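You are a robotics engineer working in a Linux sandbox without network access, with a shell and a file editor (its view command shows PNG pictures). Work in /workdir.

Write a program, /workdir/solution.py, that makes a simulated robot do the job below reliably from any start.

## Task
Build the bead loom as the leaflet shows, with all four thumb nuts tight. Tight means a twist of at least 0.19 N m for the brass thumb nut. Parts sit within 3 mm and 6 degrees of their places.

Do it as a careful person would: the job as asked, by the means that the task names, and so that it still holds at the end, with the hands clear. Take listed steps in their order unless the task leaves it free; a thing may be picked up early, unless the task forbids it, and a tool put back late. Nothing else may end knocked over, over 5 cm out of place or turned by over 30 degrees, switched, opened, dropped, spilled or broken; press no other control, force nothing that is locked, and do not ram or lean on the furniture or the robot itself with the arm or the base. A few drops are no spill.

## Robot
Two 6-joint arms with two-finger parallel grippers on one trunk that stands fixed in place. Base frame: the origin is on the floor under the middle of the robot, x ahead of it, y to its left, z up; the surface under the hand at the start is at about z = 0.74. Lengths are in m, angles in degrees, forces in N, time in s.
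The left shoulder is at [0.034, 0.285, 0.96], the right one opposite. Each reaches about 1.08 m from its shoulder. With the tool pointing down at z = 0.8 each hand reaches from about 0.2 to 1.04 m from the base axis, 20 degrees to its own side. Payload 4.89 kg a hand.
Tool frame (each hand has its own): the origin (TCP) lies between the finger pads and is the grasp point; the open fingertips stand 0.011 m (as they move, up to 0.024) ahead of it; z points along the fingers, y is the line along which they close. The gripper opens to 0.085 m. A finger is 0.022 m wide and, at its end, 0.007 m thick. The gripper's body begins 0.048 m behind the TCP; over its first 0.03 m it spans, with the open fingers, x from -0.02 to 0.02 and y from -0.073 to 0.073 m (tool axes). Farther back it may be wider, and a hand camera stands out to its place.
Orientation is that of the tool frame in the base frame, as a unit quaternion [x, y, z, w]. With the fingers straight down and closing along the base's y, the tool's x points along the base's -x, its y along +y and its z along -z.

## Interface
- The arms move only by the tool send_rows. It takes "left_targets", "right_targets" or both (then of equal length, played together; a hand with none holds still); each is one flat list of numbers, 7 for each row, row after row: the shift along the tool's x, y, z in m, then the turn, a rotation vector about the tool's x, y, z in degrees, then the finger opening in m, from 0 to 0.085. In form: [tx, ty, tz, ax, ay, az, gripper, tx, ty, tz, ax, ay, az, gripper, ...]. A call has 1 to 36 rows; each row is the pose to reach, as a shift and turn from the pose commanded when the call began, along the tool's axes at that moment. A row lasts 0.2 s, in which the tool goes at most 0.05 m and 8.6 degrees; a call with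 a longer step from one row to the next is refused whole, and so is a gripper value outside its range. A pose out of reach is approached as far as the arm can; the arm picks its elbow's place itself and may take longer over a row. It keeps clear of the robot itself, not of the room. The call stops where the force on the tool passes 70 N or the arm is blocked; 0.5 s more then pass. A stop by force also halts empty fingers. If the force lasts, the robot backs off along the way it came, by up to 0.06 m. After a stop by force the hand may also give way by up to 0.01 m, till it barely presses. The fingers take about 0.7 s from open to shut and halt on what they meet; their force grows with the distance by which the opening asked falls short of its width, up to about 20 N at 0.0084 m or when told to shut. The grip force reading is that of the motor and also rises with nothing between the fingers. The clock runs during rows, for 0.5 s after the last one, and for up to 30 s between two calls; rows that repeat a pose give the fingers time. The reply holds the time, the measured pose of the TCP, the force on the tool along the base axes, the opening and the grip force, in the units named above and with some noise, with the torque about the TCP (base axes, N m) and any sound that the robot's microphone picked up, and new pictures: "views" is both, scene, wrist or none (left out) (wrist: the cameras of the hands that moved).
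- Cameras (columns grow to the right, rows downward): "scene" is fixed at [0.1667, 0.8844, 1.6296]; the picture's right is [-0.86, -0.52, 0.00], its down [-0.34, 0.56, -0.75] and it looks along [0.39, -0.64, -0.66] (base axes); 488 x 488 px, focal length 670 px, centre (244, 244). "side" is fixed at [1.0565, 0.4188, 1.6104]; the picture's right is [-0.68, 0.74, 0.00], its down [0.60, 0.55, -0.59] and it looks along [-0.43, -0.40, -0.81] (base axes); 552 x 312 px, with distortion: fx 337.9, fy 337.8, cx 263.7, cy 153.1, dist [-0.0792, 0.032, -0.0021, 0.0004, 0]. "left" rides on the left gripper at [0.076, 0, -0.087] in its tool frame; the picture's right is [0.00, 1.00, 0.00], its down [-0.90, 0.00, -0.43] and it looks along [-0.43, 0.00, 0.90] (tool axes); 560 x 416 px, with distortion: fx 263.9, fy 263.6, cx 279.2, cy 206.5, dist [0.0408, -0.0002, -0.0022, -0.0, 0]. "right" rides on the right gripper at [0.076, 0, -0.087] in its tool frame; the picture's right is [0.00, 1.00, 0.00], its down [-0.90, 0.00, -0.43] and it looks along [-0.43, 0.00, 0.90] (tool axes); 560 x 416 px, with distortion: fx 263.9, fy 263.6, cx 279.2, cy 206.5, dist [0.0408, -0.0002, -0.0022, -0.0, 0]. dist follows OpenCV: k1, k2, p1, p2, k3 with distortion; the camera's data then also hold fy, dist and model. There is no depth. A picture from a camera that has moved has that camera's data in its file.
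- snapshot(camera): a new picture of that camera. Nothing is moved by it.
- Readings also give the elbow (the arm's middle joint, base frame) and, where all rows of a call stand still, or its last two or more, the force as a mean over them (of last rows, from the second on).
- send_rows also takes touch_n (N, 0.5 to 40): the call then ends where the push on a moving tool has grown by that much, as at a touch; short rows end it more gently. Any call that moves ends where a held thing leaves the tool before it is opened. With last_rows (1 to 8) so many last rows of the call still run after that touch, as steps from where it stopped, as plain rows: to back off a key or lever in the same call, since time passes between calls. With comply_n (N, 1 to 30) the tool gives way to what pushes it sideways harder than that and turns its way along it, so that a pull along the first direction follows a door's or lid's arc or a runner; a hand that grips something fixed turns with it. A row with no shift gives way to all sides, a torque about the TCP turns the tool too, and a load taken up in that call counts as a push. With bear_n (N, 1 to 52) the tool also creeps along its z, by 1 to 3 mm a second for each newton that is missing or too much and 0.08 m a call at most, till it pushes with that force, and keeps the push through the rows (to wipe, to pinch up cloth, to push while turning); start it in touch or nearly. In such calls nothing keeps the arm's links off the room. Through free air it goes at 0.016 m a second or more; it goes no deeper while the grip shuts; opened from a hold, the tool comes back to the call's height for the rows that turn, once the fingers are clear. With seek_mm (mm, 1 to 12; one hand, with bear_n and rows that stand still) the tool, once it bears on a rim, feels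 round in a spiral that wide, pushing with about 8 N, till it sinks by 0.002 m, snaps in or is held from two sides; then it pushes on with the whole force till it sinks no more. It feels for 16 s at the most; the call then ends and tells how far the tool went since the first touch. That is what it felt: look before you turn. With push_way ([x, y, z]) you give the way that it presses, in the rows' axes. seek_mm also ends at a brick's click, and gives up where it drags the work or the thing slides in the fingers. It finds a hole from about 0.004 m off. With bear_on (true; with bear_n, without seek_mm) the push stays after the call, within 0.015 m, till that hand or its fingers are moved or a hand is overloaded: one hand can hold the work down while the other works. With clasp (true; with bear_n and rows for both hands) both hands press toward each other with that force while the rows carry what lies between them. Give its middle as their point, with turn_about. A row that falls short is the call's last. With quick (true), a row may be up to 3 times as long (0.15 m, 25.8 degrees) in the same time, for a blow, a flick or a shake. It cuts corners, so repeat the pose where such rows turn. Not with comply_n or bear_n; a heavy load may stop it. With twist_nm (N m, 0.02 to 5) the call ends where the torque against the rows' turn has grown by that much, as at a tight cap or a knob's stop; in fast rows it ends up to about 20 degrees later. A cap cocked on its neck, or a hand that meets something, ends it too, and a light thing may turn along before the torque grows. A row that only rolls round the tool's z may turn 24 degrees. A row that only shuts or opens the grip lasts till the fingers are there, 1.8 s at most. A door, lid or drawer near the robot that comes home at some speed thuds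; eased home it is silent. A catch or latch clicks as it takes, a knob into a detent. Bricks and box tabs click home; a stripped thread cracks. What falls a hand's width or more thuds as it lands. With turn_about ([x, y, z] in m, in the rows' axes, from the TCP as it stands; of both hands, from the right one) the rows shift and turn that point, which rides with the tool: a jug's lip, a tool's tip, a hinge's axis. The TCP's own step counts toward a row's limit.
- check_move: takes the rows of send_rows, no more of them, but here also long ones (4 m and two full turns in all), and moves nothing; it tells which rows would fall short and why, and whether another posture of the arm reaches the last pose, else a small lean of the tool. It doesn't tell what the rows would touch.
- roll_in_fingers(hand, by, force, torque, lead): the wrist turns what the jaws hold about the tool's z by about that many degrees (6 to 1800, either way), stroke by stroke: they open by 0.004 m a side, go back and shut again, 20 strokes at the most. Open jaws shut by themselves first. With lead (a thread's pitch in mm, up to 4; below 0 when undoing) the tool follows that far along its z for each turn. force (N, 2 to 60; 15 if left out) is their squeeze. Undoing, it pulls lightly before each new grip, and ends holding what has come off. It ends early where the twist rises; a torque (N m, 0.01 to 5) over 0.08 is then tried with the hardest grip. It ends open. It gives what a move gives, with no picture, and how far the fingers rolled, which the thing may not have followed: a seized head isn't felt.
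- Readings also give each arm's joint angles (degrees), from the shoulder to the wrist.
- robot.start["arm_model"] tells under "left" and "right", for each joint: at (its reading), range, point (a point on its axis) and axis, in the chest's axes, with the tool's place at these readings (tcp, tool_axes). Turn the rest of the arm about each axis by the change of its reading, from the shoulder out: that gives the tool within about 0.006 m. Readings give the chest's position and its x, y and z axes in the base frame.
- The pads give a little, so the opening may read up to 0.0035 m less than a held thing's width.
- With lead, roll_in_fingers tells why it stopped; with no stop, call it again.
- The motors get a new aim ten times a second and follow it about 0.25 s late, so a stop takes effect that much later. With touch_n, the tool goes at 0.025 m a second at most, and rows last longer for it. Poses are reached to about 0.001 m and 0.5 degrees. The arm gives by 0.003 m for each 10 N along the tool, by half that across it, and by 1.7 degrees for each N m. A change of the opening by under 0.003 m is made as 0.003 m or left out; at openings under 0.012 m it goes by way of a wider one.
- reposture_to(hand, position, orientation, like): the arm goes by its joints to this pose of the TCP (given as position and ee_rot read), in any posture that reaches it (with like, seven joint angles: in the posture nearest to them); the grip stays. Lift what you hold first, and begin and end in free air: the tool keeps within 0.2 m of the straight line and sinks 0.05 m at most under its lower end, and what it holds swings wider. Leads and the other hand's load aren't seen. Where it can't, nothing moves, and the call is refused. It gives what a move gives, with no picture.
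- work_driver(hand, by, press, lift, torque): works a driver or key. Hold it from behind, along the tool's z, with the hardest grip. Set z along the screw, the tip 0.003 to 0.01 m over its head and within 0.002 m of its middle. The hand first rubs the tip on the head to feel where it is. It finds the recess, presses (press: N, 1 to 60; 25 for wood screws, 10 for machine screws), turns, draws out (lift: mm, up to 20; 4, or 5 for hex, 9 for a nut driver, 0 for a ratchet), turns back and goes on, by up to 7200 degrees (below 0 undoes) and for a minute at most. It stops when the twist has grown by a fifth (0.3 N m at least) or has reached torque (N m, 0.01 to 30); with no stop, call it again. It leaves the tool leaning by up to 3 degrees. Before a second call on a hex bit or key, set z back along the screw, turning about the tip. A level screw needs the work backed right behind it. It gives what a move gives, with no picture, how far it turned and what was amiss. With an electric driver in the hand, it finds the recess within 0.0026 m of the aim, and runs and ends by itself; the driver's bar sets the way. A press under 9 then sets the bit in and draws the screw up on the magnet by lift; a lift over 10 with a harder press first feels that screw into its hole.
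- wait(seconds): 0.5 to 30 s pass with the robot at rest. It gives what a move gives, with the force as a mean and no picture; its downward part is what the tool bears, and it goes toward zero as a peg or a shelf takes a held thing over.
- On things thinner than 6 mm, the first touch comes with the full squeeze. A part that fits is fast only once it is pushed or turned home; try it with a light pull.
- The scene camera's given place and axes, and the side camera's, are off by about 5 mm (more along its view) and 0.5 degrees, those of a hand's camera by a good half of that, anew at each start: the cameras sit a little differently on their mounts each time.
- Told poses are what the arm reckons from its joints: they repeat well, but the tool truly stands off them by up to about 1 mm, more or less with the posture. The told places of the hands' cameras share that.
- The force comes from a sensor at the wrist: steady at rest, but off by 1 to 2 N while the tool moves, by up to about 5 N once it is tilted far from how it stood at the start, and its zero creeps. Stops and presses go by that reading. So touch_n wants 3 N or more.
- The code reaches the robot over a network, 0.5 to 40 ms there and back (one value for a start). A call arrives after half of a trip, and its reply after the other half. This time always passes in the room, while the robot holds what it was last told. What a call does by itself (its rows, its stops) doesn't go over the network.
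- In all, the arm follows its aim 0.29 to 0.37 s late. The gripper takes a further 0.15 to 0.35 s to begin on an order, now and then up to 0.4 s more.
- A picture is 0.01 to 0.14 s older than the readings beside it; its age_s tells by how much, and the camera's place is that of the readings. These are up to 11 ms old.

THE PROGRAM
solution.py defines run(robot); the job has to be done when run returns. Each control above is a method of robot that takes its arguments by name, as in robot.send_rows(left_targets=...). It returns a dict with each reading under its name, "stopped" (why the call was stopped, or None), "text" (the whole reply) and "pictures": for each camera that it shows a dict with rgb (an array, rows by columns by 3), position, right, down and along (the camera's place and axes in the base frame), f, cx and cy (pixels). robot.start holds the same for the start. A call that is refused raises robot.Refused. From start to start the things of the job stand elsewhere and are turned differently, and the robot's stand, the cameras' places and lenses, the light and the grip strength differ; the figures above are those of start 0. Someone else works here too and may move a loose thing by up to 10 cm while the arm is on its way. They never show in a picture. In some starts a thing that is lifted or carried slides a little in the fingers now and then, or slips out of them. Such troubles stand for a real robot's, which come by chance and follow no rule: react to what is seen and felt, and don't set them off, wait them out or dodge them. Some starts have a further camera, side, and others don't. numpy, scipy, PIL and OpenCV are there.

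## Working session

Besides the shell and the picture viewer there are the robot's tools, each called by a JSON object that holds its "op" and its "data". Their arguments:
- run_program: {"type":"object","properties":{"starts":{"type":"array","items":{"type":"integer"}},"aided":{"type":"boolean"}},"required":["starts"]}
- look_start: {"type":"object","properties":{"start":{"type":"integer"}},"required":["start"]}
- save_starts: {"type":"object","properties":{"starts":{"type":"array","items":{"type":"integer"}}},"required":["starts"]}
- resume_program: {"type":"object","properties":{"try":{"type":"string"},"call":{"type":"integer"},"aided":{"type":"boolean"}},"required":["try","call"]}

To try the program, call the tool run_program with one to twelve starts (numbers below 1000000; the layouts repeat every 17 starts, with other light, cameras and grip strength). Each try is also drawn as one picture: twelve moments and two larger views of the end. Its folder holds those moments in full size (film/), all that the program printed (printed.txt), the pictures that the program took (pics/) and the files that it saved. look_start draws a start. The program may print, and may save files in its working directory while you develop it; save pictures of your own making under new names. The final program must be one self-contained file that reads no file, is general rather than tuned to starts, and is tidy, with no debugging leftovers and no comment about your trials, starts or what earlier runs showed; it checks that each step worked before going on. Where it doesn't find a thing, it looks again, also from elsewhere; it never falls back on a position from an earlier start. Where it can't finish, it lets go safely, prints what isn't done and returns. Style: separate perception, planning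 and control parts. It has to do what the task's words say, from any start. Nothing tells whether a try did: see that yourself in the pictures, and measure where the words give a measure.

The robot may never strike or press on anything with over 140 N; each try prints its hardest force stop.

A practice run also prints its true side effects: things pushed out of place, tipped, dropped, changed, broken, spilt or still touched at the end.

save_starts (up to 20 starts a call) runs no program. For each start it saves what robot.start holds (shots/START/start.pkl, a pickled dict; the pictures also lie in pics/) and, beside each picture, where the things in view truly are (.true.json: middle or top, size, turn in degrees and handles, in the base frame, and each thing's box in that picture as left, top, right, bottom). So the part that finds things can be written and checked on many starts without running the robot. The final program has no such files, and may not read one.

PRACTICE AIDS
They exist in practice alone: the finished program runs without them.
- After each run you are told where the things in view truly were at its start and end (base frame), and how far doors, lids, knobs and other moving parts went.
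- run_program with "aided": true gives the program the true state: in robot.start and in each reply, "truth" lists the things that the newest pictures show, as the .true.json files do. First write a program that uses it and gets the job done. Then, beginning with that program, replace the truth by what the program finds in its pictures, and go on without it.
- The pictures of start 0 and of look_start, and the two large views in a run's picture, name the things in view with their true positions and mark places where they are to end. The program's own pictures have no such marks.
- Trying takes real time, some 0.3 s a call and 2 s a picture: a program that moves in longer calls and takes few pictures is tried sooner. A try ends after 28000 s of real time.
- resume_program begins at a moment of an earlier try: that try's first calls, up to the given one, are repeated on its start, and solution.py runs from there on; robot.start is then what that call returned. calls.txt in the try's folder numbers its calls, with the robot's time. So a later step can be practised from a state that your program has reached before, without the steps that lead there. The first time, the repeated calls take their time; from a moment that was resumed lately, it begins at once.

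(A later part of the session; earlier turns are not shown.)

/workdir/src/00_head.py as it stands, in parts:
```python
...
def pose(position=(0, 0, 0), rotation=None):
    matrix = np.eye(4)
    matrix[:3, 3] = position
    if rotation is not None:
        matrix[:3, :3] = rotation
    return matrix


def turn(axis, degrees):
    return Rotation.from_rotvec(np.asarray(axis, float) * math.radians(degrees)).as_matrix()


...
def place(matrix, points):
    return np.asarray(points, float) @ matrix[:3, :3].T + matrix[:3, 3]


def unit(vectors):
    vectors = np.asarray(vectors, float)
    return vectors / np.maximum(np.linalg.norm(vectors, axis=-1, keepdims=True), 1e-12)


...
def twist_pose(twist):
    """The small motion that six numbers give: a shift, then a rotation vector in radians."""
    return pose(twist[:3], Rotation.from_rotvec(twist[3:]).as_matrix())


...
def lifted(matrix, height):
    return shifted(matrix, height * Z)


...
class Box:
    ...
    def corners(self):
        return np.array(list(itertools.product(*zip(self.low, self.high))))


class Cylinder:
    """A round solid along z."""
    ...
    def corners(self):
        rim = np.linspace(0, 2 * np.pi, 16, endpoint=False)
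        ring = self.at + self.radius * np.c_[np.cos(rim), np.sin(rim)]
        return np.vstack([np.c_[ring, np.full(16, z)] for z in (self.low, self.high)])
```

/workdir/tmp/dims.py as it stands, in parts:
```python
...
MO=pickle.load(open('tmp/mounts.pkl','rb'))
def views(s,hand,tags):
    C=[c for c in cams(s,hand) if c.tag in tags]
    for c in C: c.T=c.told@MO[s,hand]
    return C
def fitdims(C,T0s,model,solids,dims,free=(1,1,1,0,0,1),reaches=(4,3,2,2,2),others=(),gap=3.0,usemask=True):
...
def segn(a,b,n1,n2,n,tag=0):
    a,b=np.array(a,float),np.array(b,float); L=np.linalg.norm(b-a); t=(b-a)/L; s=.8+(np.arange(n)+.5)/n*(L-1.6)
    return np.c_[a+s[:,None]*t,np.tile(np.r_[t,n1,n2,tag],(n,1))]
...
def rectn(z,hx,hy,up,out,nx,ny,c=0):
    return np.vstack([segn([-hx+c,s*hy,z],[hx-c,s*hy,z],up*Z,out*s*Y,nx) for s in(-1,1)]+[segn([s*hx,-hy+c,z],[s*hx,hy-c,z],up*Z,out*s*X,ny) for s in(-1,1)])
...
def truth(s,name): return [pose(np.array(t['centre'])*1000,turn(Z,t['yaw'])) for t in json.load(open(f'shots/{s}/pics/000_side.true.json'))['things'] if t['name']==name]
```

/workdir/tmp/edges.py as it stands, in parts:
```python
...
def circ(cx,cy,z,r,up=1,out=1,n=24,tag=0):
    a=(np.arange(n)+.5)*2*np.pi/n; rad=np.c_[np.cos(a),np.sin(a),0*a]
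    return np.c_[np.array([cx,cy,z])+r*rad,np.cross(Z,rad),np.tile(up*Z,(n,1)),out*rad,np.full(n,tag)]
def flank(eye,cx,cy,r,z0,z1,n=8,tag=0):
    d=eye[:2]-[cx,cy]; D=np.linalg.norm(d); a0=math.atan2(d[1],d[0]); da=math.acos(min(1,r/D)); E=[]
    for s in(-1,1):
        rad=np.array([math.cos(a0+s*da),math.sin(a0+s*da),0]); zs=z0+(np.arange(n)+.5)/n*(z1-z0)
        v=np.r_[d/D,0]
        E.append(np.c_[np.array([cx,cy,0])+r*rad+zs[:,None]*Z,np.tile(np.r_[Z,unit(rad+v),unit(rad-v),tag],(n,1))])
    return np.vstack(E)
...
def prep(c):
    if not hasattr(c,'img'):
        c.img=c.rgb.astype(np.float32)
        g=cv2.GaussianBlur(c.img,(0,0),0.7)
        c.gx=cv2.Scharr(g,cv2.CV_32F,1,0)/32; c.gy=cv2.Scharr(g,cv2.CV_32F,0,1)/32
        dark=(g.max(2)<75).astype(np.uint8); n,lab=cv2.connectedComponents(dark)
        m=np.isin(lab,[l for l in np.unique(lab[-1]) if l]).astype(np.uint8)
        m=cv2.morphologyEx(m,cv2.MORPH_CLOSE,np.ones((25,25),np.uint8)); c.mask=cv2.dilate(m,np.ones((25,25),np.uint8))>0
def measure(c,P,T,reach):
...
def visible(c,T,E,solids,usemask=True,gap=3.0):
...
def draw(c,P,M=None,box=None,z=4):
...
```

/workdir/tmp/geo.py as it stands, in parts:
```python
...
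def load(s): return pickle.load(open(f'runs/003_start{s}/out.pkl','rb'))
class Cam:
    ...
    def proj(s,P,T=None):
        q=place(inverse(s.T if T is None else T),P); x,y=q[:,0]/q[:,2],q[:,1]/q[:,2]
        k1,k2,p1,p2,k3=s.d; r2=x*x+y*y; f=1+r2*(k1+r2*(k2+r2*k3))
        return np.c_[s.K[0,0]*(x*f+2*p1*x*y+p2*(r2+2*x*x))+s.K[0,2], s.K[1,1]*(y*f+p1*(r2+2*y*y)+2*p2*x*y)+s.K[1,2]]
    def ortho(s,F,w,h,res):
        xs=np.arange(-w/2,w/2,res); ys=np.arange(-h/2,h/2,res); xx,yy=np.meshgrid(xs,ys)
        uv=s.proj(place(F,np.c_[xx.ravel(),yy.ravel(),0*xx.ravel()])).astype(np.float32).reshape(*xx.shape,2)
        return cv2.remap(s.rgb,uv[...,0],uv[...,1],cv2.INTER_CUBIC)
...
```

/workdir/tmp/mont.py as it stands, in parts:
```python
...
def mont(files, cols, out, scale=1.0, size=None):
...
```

View /workdir/tmp/a.png

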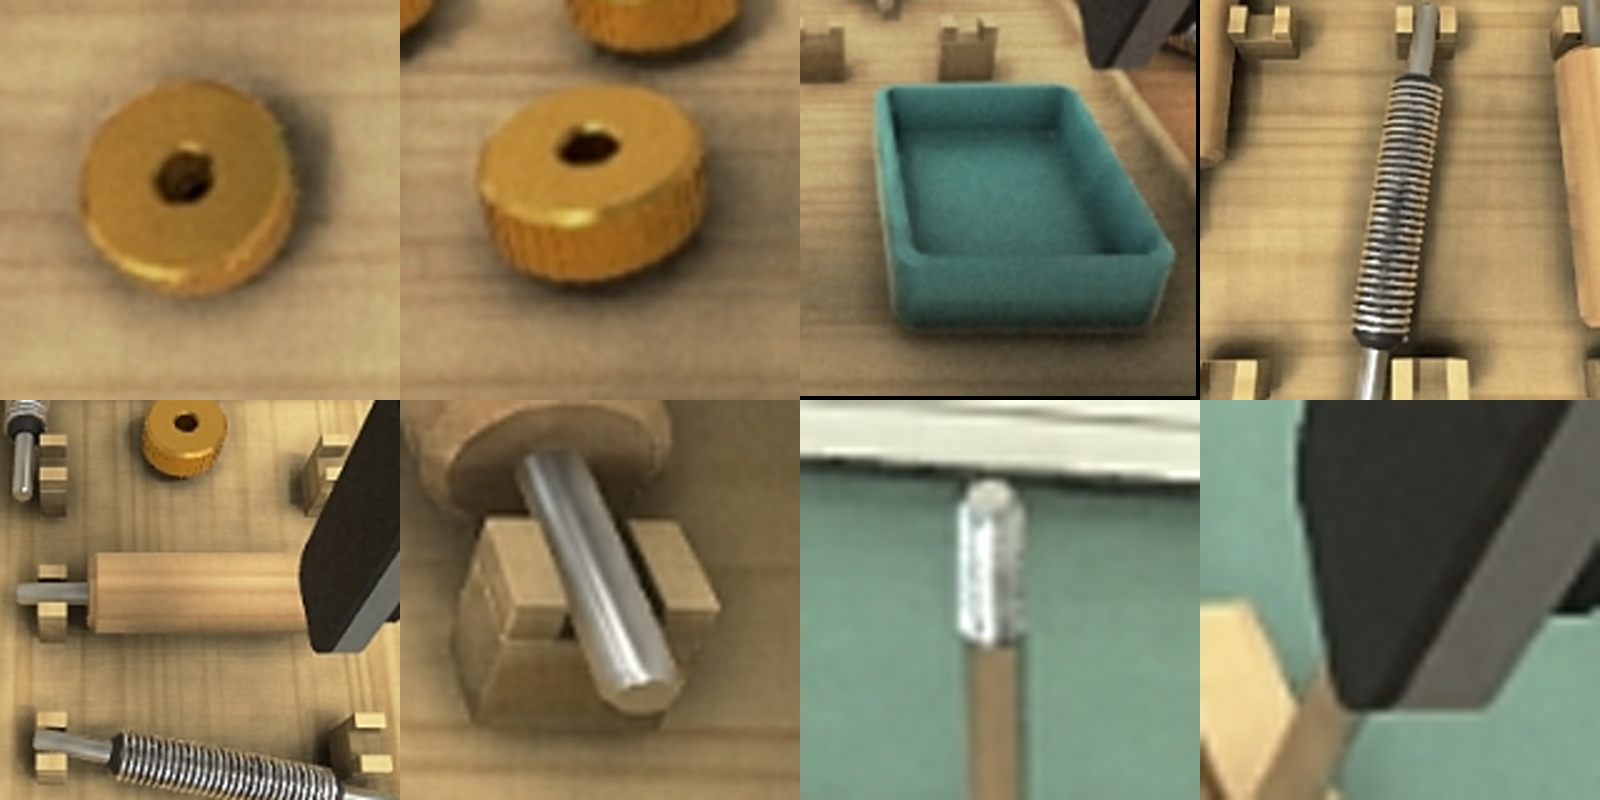

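```bash
cd /workdir; cat > tmp/t5.py <<'E'
exec(open('tmp/dims.py').read())
RX=pose(rotation=turn(X,90))
def nut(d,eye): return np.vstack([circ(0,0,d['h'],d['rt'],n=32),circ(0,0,-d['hb'],d['r'],up=-1,n=32),circ(0,0,d['h'],d['ri'],out=-1,n=12),flank(eye,0,0,d['r'],-5,5,4)])
def bar(d,eye):
    return np.vstack([flank(eye,0,0,d['r'],-29,29,20),flank(eye,0,0,d['ra'],35,50,6),flank(eye,0,0,d['ra'],-50,-35,6)]+[circ(0,0,s*d['L'],d['re'],up=s,n=20) for s in(-1,1)]+[circ(0,0,s*d['La'],d['ra']-.2,up=s,n=10) for s in(-1,1)])
bars=lambda d:[Cylinder(min(d['r'],d['re'])-.2,-d['L']+.1,d['L']-.1),Cylinder(d['ra']-.3,-d['La']+.1,d['La']-.1)]
def dish(d,eye): return np.vstack([rectn(d['h'],d['L'],d['w'],1,1,14,10,5),rectn(-d['h'],d['Lb'],d['wb'],-1,1,14,10,5),rectn(d['h'],d['L']-d['t'],d['w']-d['t'],1,-1,14,10,3)])
out=[]
for s in (11,0,1):
    print('start',s)
    C=views(s,'right',['dish'])
    if s!=1:
        Ts,d,im=fitdims(C,[lifted(T,.5) for T in truth(s,'brass thumb nut')],nut,lambda d:[Cylinder(min(d['r'],d['rt'])-.1,-d['hb']+.1,d['h']-.1)],dict(r=12.3,rt=12,h=6.5,hb=6.5,ri=3.2),free=(1,1,0,0,0,0))
        if s==11: out+=im[:3]
    Ts,d,im=fitdims(C,truth(s,'bead dish'),dish,lambda d:[Box([-d['Lb']+.3,-d['wb']+.3,-d['h']+.2],[d['Lb']-.3,d['wb']-.3,d['h']-.2])],dict(h=9,L=35,w=25,Lb=35,wb=25,t=3),gap=2.5)
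    if s==1: out+=im[:2]
    C=views(s,'right',['right'])
    R=truth(s,'warp roller'); R=[R[1]] if s==1 else R[:1]
    Ts,d,im=fitdims(C,[T@RX for T in R],bar,bars,dict(r=11,re=10.7,ra=3,L=32,La=52),free=(1,1,1,1,1,0))
    if s==1: out+=im[:2]
    if s==11:
        Ts,d,im=fitdims(C,[truth(s,'spring bar')[0]@RX],bar,bars,dict(r=7,re=6,ra=3,L=32,La=52),free=(1,1,1,1,1,0)); out+=im[:1]
mont(out,4,'tmp/a.png',0.8)
C=views(1,'right',['right','dish'])
mont([C[0].ortho(pose([560,-360,752],turn(Z,0)),320,260,1/2.5)[:,:,::-1],C[1+6].ortho(pose([560,-360,752],turn(Z,0)),320,260,1/2.5)[:,:,::-1]],2,'tmp/b.png')
E
python3 tmp/t5.py
```

```text
start 11
{'r': 12.12, 'rt': 11.47, 'h': 6.74, 'hb': 2.89, 'ri': 3.62} med 0.28
     [ 570.21 -255.12  753.5 ] 90.0
     [ 570.24 -300.34  753.5 ] 90.0
{'h': 9.94, 'L': 35.18, 'w': 25.1, 'Lb': 33.77, 'wb': 24.57, 't': 2.89} med 0.235
     [ 594.15 -375.29  753.22] 0.04
{'r': 11.02, 're': 8.89, 'ra': 2.59, 'L': 31.77, 'La': 51.79} med 0.229
     [ 710.05 -248.18  762.54] -90.24
{'r': 6.83, 're': 5.06, 'ra': 2.61, 'L': 31.57, 'La': 52.0} med 0.343
     [ 710.11 -292.07  761.93] -89.96
start 0
{'r': 11.73, 'rt': 11.48, 'h': 7.74, 'hb': 6.89, 'ri': 3.57} med 0.415
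     [ 616.56 -250.58  753.5 ] 92.0
     [ 618.1  -295.44  753.5 ] 92.0
{'h': 10.0, 'L': 35.08, 'w': 26.51, 'Lb': 33.6, 'wb': 23.82, 't': 2.95} med 0.305
     [ 642.7  -348.93  754.25] 179.7
{'r': 11.01, 're': 8.96, 'ra': 2.68, 'L': 31.74, 'La': 51.69} med 0.229
     [ 756.29 -239.3   763.25] -88.46
start 1
{'h': 10.27, 'L': 35.13, 'w': 25.06, 'Lb': 33.81, 'wb': 24.65, 't': 2.74} med 0.183
     [ 493.22 -425.5   753.52] 0.07
{'r': 11.08, 're': 9.17, 'ra': 2.79, 'L': 32.06, 'La': 51.97} med 0.255
     [ 609.27 -386.7   761.71] -89.95
```

View /workdir/tmp/a.png

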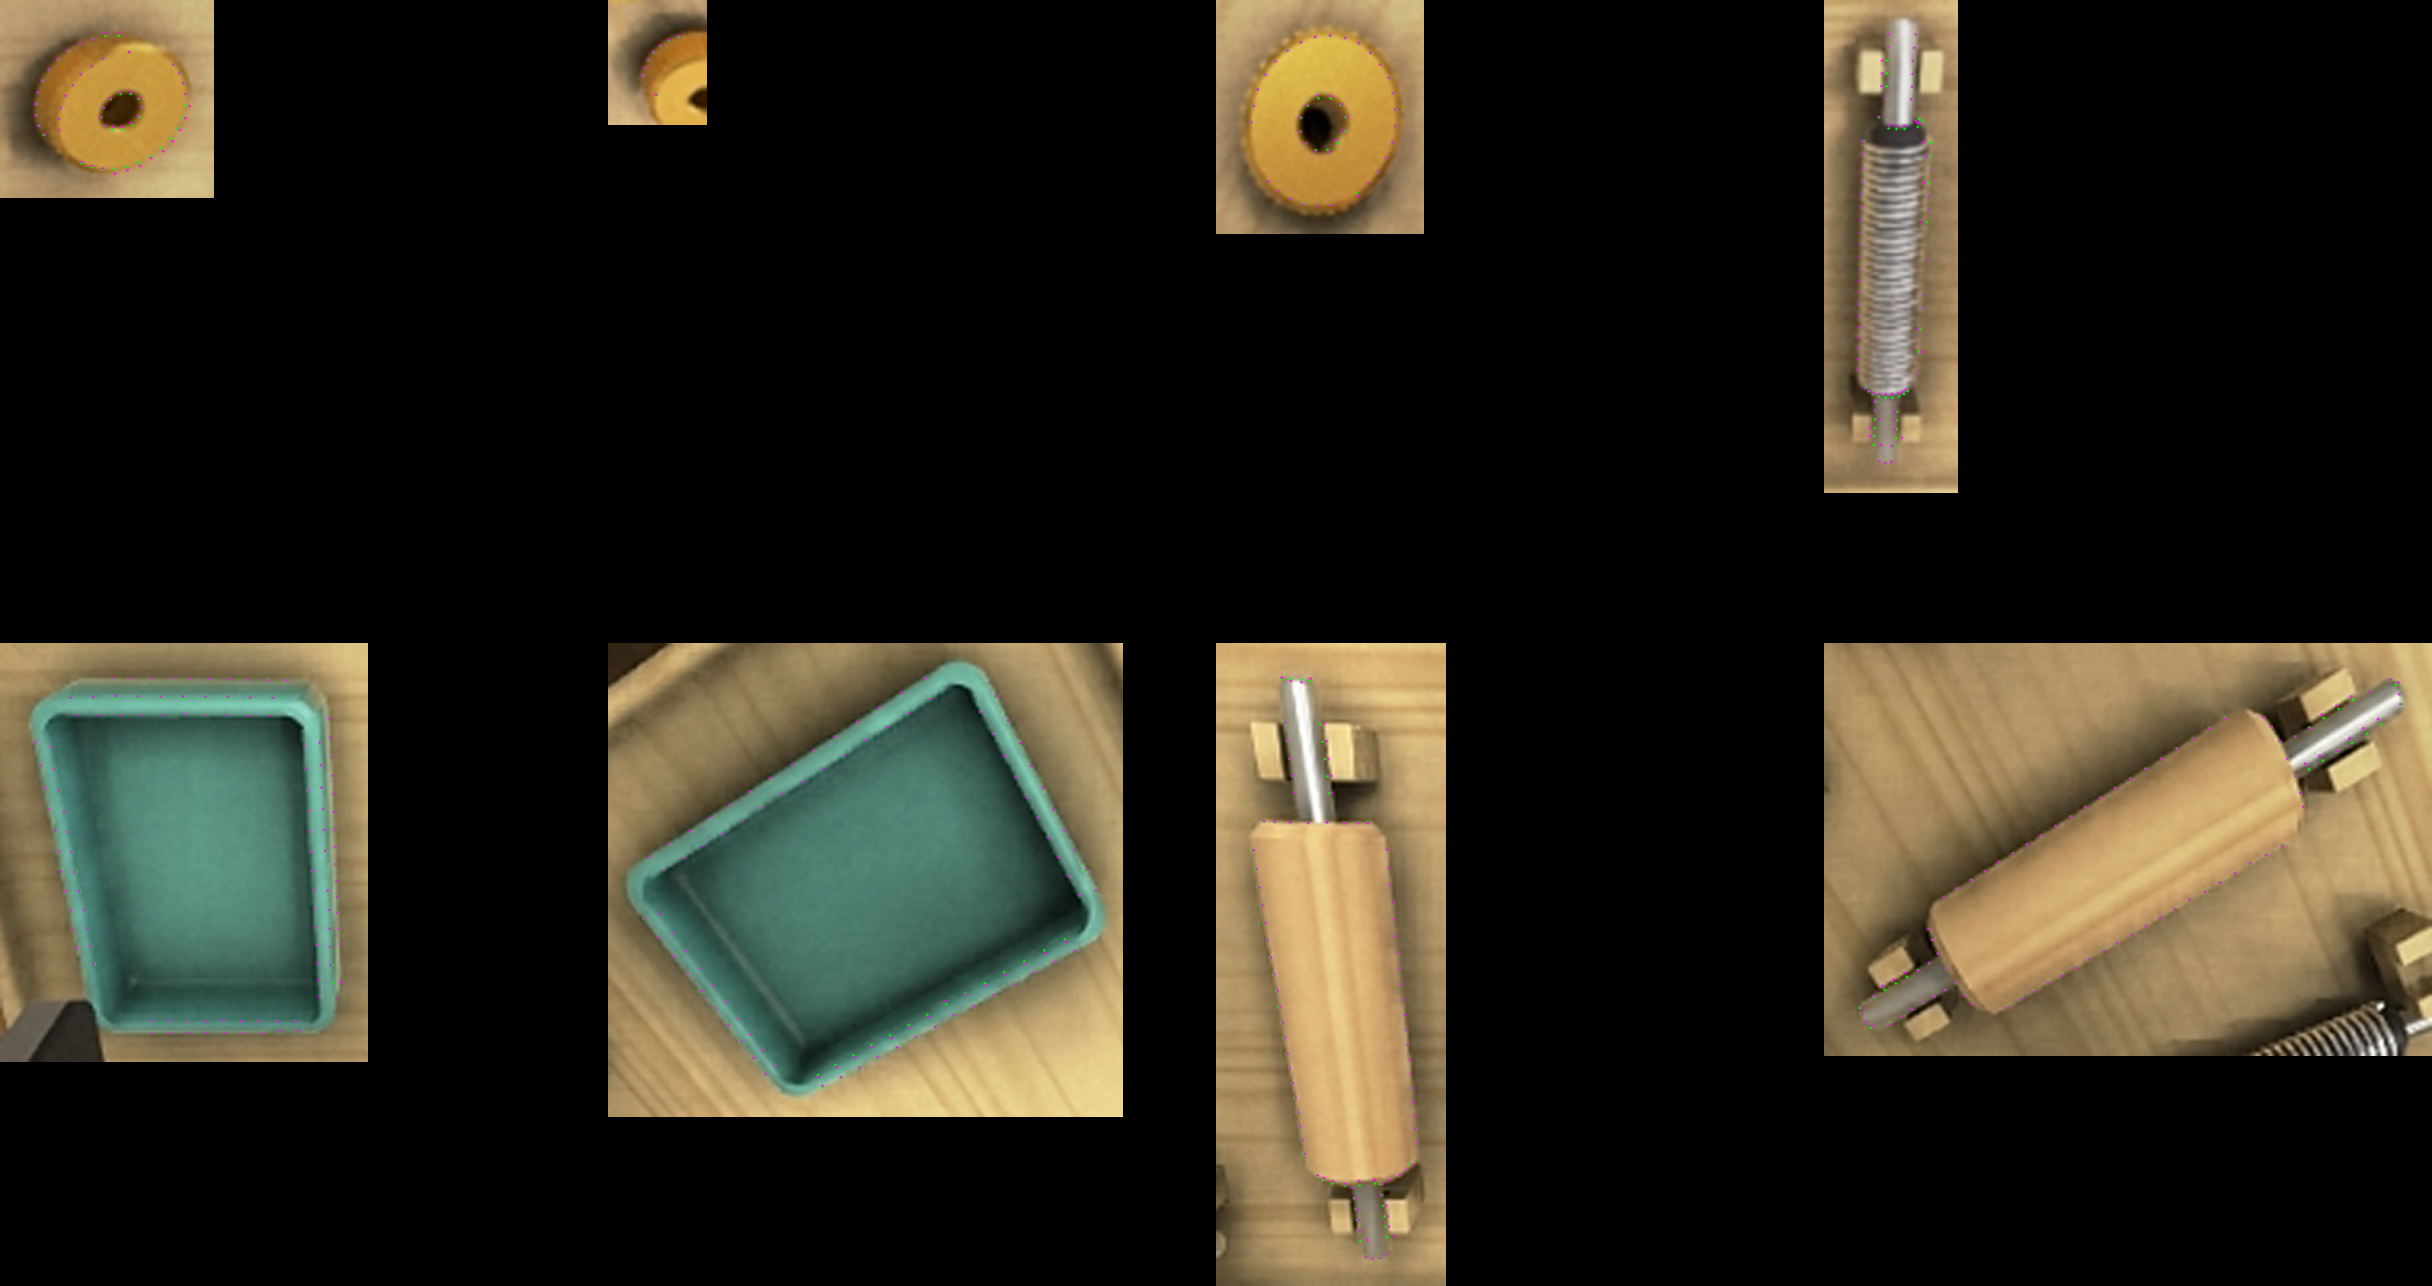

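View /workdir/tmp/b.png

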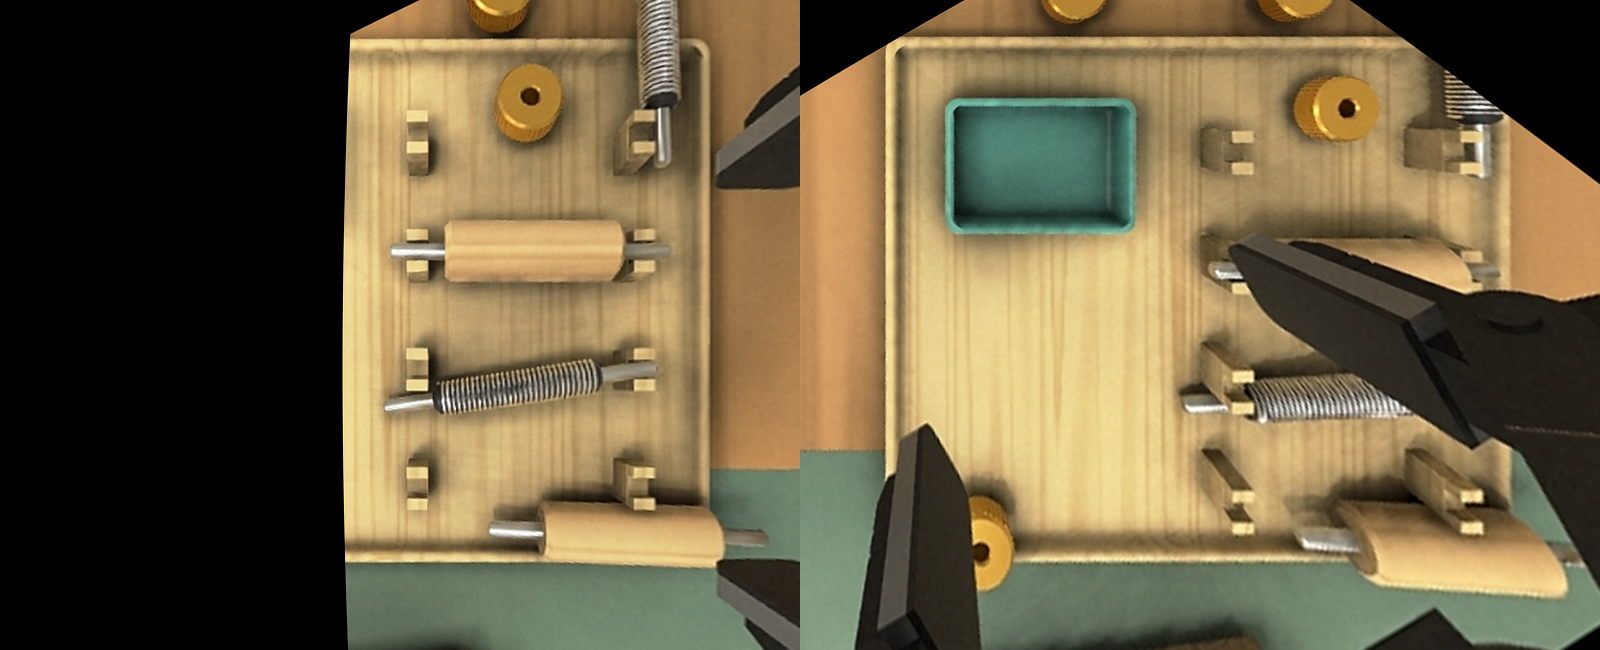

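```bash
cd /workdir
cat > tmp/t6.py <<'E'
exec(open('tmp/dims.py').read())
CAM=pose([76.3,-0.1,-86.65],turn(Y,-25.49)@np.array([[0,-1,0],[1,0,0],[0,0,1.]]))
def pads(d,eye,g):
    E=[]; zt=d['z']+math.sqrt(d['l']**2-(37.6-(85-g)/2)**2)-math.sqrt(d['l']**2-37.6**2)
    for s in(-1,1):
        yi=s*(g/2+d['gi']); yo=s*(g/2+d['t']); w=d['w']; r=5
        E+=[segn([-w,yi,zt-30],[-w,yi,zt-r],-X,-s*Y,12),segn([-w+r,yi,zt],[w-r,yi,zt],Z,-s*Y,6),
            segn([w,yo,zt-36],[w,yo,zt-r],X,s*Y,12),segn([w,yi+s*d['k'],zt-36],[w,yi+s*d['k'],zt-r],X,-s*Y,12),
            segn([w,yi+s*1.5,zt-d['len']],[w,yo-s*.5,zt-d['len']],X,-Z,4)]
        e=unit(eye[[0,2]]-[w-r,zt-r]); a=math.atan2(e[1],e[0])+math.acos(r/np.linalg.norm(eye[[0,2]]-[w-r,zt-r])); n=np.array([math.cos(a),0,math.sin(a)]); v=np.array([e[0],0,e[1]])
        q=np.array([w-r,0,zt-r])+r*n
        E.append(segn(q+(yi+s*1)*Y,q+(yo-s*.5)*Y,unit(n+v),unit(n-v),5))
    return np.vstack(E)
ims=[]
for s in(0,1,11):
  for hand in('left','right'):
    C=views(s,hand,['finger'])[:4]
    for c in C: c.T=CAM@MO[s,hand]
    dims=dict(z=11,l=57.15,gi=0,t=6.5,w=11,k=1,len=37.5); names=list(dims); d0=np.array(list(dims.values()),float)
    x=np.r_[d0,np.zeros(6)]; un=lambda x:(twist_pose(x[7:]*[1,1,1,.01,.01,.01]),dict(zip(names,x[:7])))
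    for reach in(4,3,2,2):
        T,d=un(x); obs=[]
        for c in C:
            eye=c.T[:3,3]; E=pads(d,eye,c.g); idx=visible(c,T,E,[],usemask=False)
            m,n,ok,b=measure(c,place(T,E[idx,:3]),E[idx,3:6],reach); obs.append((c,eye,idx[ok],m[ok],n[ok]))
        def f(x):
            T,d=un(x); r=np.hstack([((c.proj(place(T,pads(d,eye,c.g)[idx,:3]))-m)*n).sum(1) for c,eye,idx,m,n in obs]); sc=reach/5
            return np.r_[np.sign(r)*np.sqrt(sc*sc*np.log1p((r/sc)**2))/.6,(x[:7]-d0)/[.001,3,1,1,.01,1,2],x[7:]/[5,5,5,.001,.001,1]]
        x=least_squares(f,x,max_nfev=6).x
    T,d=un(x); print(s,hand,{k:round(float(v),2) for k,v in d.items()},x[7:],np.median(np.abs(f(x)))*.6)
    if s==0 and hand=='left': ims=[draw(c,place(T,pads(d,eye,c.g)[idx,:3]),m,box=np.array([110,220,450,380]),z=3) for c,eye,idx,m,n in (obs[0],obs[3])]
mont(ims,1,'tmp/a.png')
E
python3 tmp/t6.py
```

```text
0 left {'z': 11.0, 'l': 58.97, 'gi': -0.01, 't': 6.54, 'w': 11.0, 'k': 1.52, 'len': 37.31} [ 0.19  0.14 -0.05  0.   -0.   -0.24] 0.10294645230107911
0 right {'z': 11.0, 'l': 58.76, 'gi': -0.01, 't': 6.54, 'w': 11.0, 'k': 1.45, 'len': 37.4} [ 0.04 -0.01 -0.22  0.   -0.   -0.52] 0.1140568860105586
1 left {'z': 11.0, 'l': 58.87, 'gi': 0.12, 't': 6.72, 'w': 11.0, 'k': 1.37, 'len': 37.48} [ 0.01 -0.09 -0.24  0.   -0.    0.11] 0.12974175729450602
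1 right {'z': 11.0, 'l': 58.78, 'gi': 0.06, 't': 6.67, 'w': 11.0, 'k': 1.57, 'len': 37.58} [ 0.42 -0.08 -0.7  -0.   -0.    0.06] 0.12535796289311155
11 left {'z': 11.0, 'l': 58.75, 'gi': 0.03, 't': 6.61, 'w': 11.0, 'k': 1.43, 'len': 37.36} [ 0.18  0.07 -0.62  0.   -0.   -0.01] 0.13810914610953814
11 right {'z': 11.0, 'l': 58.88, 'gi': -0.03, 't': 6.54, 'w': 11.0, 'k': 1.45, 'len': 37.44} [ 0.3   0.09 -0.09  0.   -0.   -0.1 ] 0.13086875512169532
```

View /workdir/tmp/a.png

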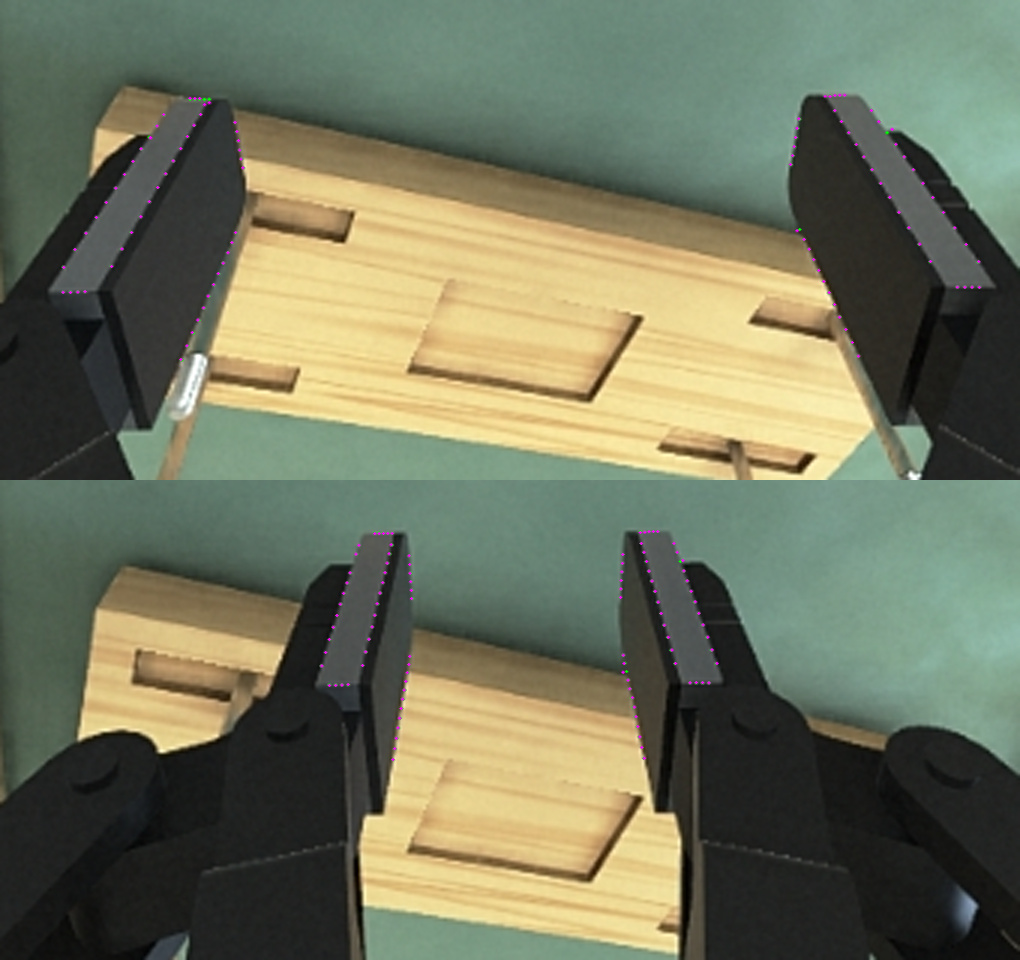

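{"op": "save_starts", "data": {"starts": [17,18,19,20,21,22,23,24,25,26,27,28,29,30,31,32,33]}}

```text
shots/17: start.pkl, pics/000_scene.true.json, pics/000_right.true.json, pics/000_left.true.json, pics/000_side.true.json
shots/18: start.pkl, pics/000_scene.true.json, pics/000_right.true.json, pics/000_left.true.json, pics/000_side.true.json
shots/19: start.pkl, pics/000_scene.true.json, pics/000_right.true.json, pics/000_left.true.json, pics/000_side.true.json
shots/20: start.pkl, pics/000_scene.true.json, pics/000_right.true.json, pics/000_left.true.json, pics/000_side.true.json
shots/21: start.pkl, pics/000_scene.true.json, pics/000_right.true.json, pics/000_left.true.json, pics/000_side.true.json
shots/22: start.pkl, pics/000_scene.true.json, pics/000_right.true.json, pics/000_left.true.json, pics/000_side.true.json
shots/23: start.pkl, pics/000_scene.true.json, pics/000_right.true.json, pics/000_left.true.json, pics/000_side.true.json
shots/24: start.pkl, pics/000_scene.true.json, pics/000_right.true.json, pics/000_left.true.json, pics/000_side.true.json
shots/25: start.pkl, pics/000_scene.true.json, pics/000_right.true.json, pics/000_left.true.json, pics/000_side.true.json
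shots/26: start.pkl, pics/000_scene.true.json, pics/000_right.true.json, pics/000_left.true.json, pics/000_side.true.json
shots/27: start.pkl, pics/000_scene.true.json, pics/000_right.true.json, pics/000_left.true.json, pics/000_side.true.json
shots/28: start.pkl, pics/000_scene.true.json, pics/000_right.true.json, pics/000_left.true.json, pics/000_side.true.json
shots/29: start.pkl, pics/000_scene.true.json, pics/000_right.true.json, pics/000_left.true.json, pics/000_side.true.json
shots/30: start.pkl, pics/000_scene.true.json, pics/000_right.true.json, pics/000_left.true.json, pics/000_side.true.json
shots/31: start.pkl, pics/000_scene.true.json, pics/000_right.true.json, pics/000_left.true.json, pics/000_side.true.json
shots/32: start.pkl, pics/000_scene.true.json, pics/000_right.true.json, pics/000_left.true.json, pics/000_side.true.json
shots/33: start.pkl, pics/000_scene.true.json, pics/000_right.true.json, pics/000_left.true.json, pics/000_side.true.json
```

```bash
cd /workdir
cat > tmp/t7.py <<'E'
exec(open('tmp/dims.py').read())
from collections import defaultdict
S=defaultdict(list); nos=0
for s in range(34):
    st=pickle.load(open(f'shots/{s}/start.pkl','rb')); st['tag']=''; nos+='side' not in st['pictures']
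    for hand in('left','right'):
        c=Cam(st,hand); prep(c); g=cv2.GaussianBlur(c.img,(0,0),.7)
        th=json.load(open(f'shots/{s}/pics/000_{hand}.true.json'))['things']
        def col(T,pts):
            uv=c.proj(place(T,pts)); ok=(uv[:,0]>3)&(uv[:,0]<556)&(uv[:,1]>3)&(uv[:,1]<250); uv=uv[ok].round().astype(int)
            if len(uv)<max(3,len(pts)//4): return None
            v=np.log(np.median(g[uv[:,1],uv[:,0]],0)+4); return np.array([v[0]-v[1],v[2]-v[1],v[1]])
        grid=lambda xs,ys,z:np.array([[x,y,z] for x in xs for y in ys],float)
        out={}
        for t in th:
            T=pose(np.array(t['centre'])*1000,turn(Z,t['yaw'])); n=t['name']
            if n=='loom base':
                out['base']=col(T,grid(range(-140,141,10),range(-20,21,10),-21)); out['mat']=col(T,grid(range(-100,101,10),[-85,-90,-100],-43))
            if t['tilt']>20: continue
            if n=='loom cheek': out.setdefault('cheek',col(T,grid(range(-24,25,4),[-2,2],10))); 
            if n=='axle keeper': out.setdefault('keeper',col(T,grid(range(-24,25,4),[-1,1],3))); out.setdefault('tray',col(T,grid(range(-24,25,4),[27,29],-7)))
            if n=='bead dish': out['dish']=col(T,grid(range(-20,21,5),range(-10,11,5),-5)); 
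            if n=='brass thumb nut': out.setdefault('nut',col(T,grid([-6,0,6],[-6,6],5)))
            if n=='warp roller': out.setdefault('roller',col(T,grid([-3,0,3],range(-24,25,6),0)))
            if n=='spring bar': out.setdefault('spring',col(T,grid([-1,1],range(-24,25,6),0)))
        out['table']=col(pose(),grid(range(450,700,20),[-600,-580,500,520] if hand=='left' else [-600,-580],740)) if hand=='right' else None
        if out.get('mat') is None or out.get('base') is None: continue
        ref=(out['mat']+out['base'])/2
        S['ref'].append(ref)
        for k,v in out.items():
            if v is not None: S[k].append(v-ref); 
        S['base-mat'].append(out['base']-out['mat'])
print('no side',nos)
for k,v in S.items():
    v=np.array(v); print(f'{k:9s}',len(v),'med',np.median(v,0),'min',np.percentile(v,3,axis=0),'max',np.percentile(v,97,axis=0))
for s in (0,17,5,22):
    print([ (t['centre'],t['yaw']) for t in json.load(open(f'shots/{s}/pics/000_right.true.json'))['things'] if t['name'] in('loom base','spring bar')])
E
python3 tmp/t7.py
```

```text
no side 0
ref       49 med [ 0.03 -0.31  5.14] min [-0.05 -0.38  4.95] max [ 0.1  -0.22  5.35]
base      49 med [ 0.16 -0.11  0.13] min [ 0.11 -0.12  0.1 ] max [ 0.2  -0.09  0.17]
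mat       49 med [-0.16  0.11 -0.13] min [-0.2   0.09 -0.17] max [-0.11  0.12 -0.1 ]
cheek     22 med [ 0.56 -0.22 -0.67] min [ 0.49 -0.31 -0.93] max [ 0.64 -0.18 -0.54]
keeper    22 med [ 0.37 -0.01 -1.  ] min [ 0.31 -0.05 -1.22] max [ 0.43  0.04 -0.86]
tray      25 med [ 0.13 -0.08  0.08] min [ 0.08 -0.1  -0.1 ] max [ 0.21 -0.04  0.24]
roller    24 med [ 0.12 -0.11  0.17] min [ 0.07 -0.14  0.03] max [ 0.18 -0.07  0.27]
base-mat  49 med [ 0.32 -0.23  0.26] min [ 0.22 -0.24  0.21] max [ 0.4  -0.18  0.34]
spring    23 med [ 0.05  0.19 -0.28] min [-0.01  0.13 -0.45] max [ 0.11  0.24 -0.1 ]
dish      24 med [-0.46  0.17 -0.14] min [-0.5   0.13 -0.33] max [-0.42  0.18 -0.08]
nut       23 med [ 0.29 -0.57 -0.24] min [ 0.08 -0.62 -0.4 ] max [ 0.34 -0.26  0.2 ]
table     22 med [ 0.31 -0.19 -0.25] min [ 0.18 -0.21 -0.39] max [ 0.35 -0.13 -0.14]
[([0.734, -0.026, 0.783], -95.0), ([0.591, -0.448, 0.747], -125.0), ([0.713, -0.464, 0.747], 68.0)]
[([0.734, -0.026, 0.783], -95.0), ([0.591, -0.448, 0.747], -125.0), ([0.713, -0.464, 0.747], 68.0)]
[([0.705, 0.018, 0.783], -96.0), ([0.76, -0.242, 0.762], -90.0), ([0.76, -0.33, 0.762], -90.0)]
[([0.705, 0.018, 0.783], -96.0), ([0.76, -0.242, 0.762], -90.0), ([0.76, -0.33, 0.762], -90.0)]
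```

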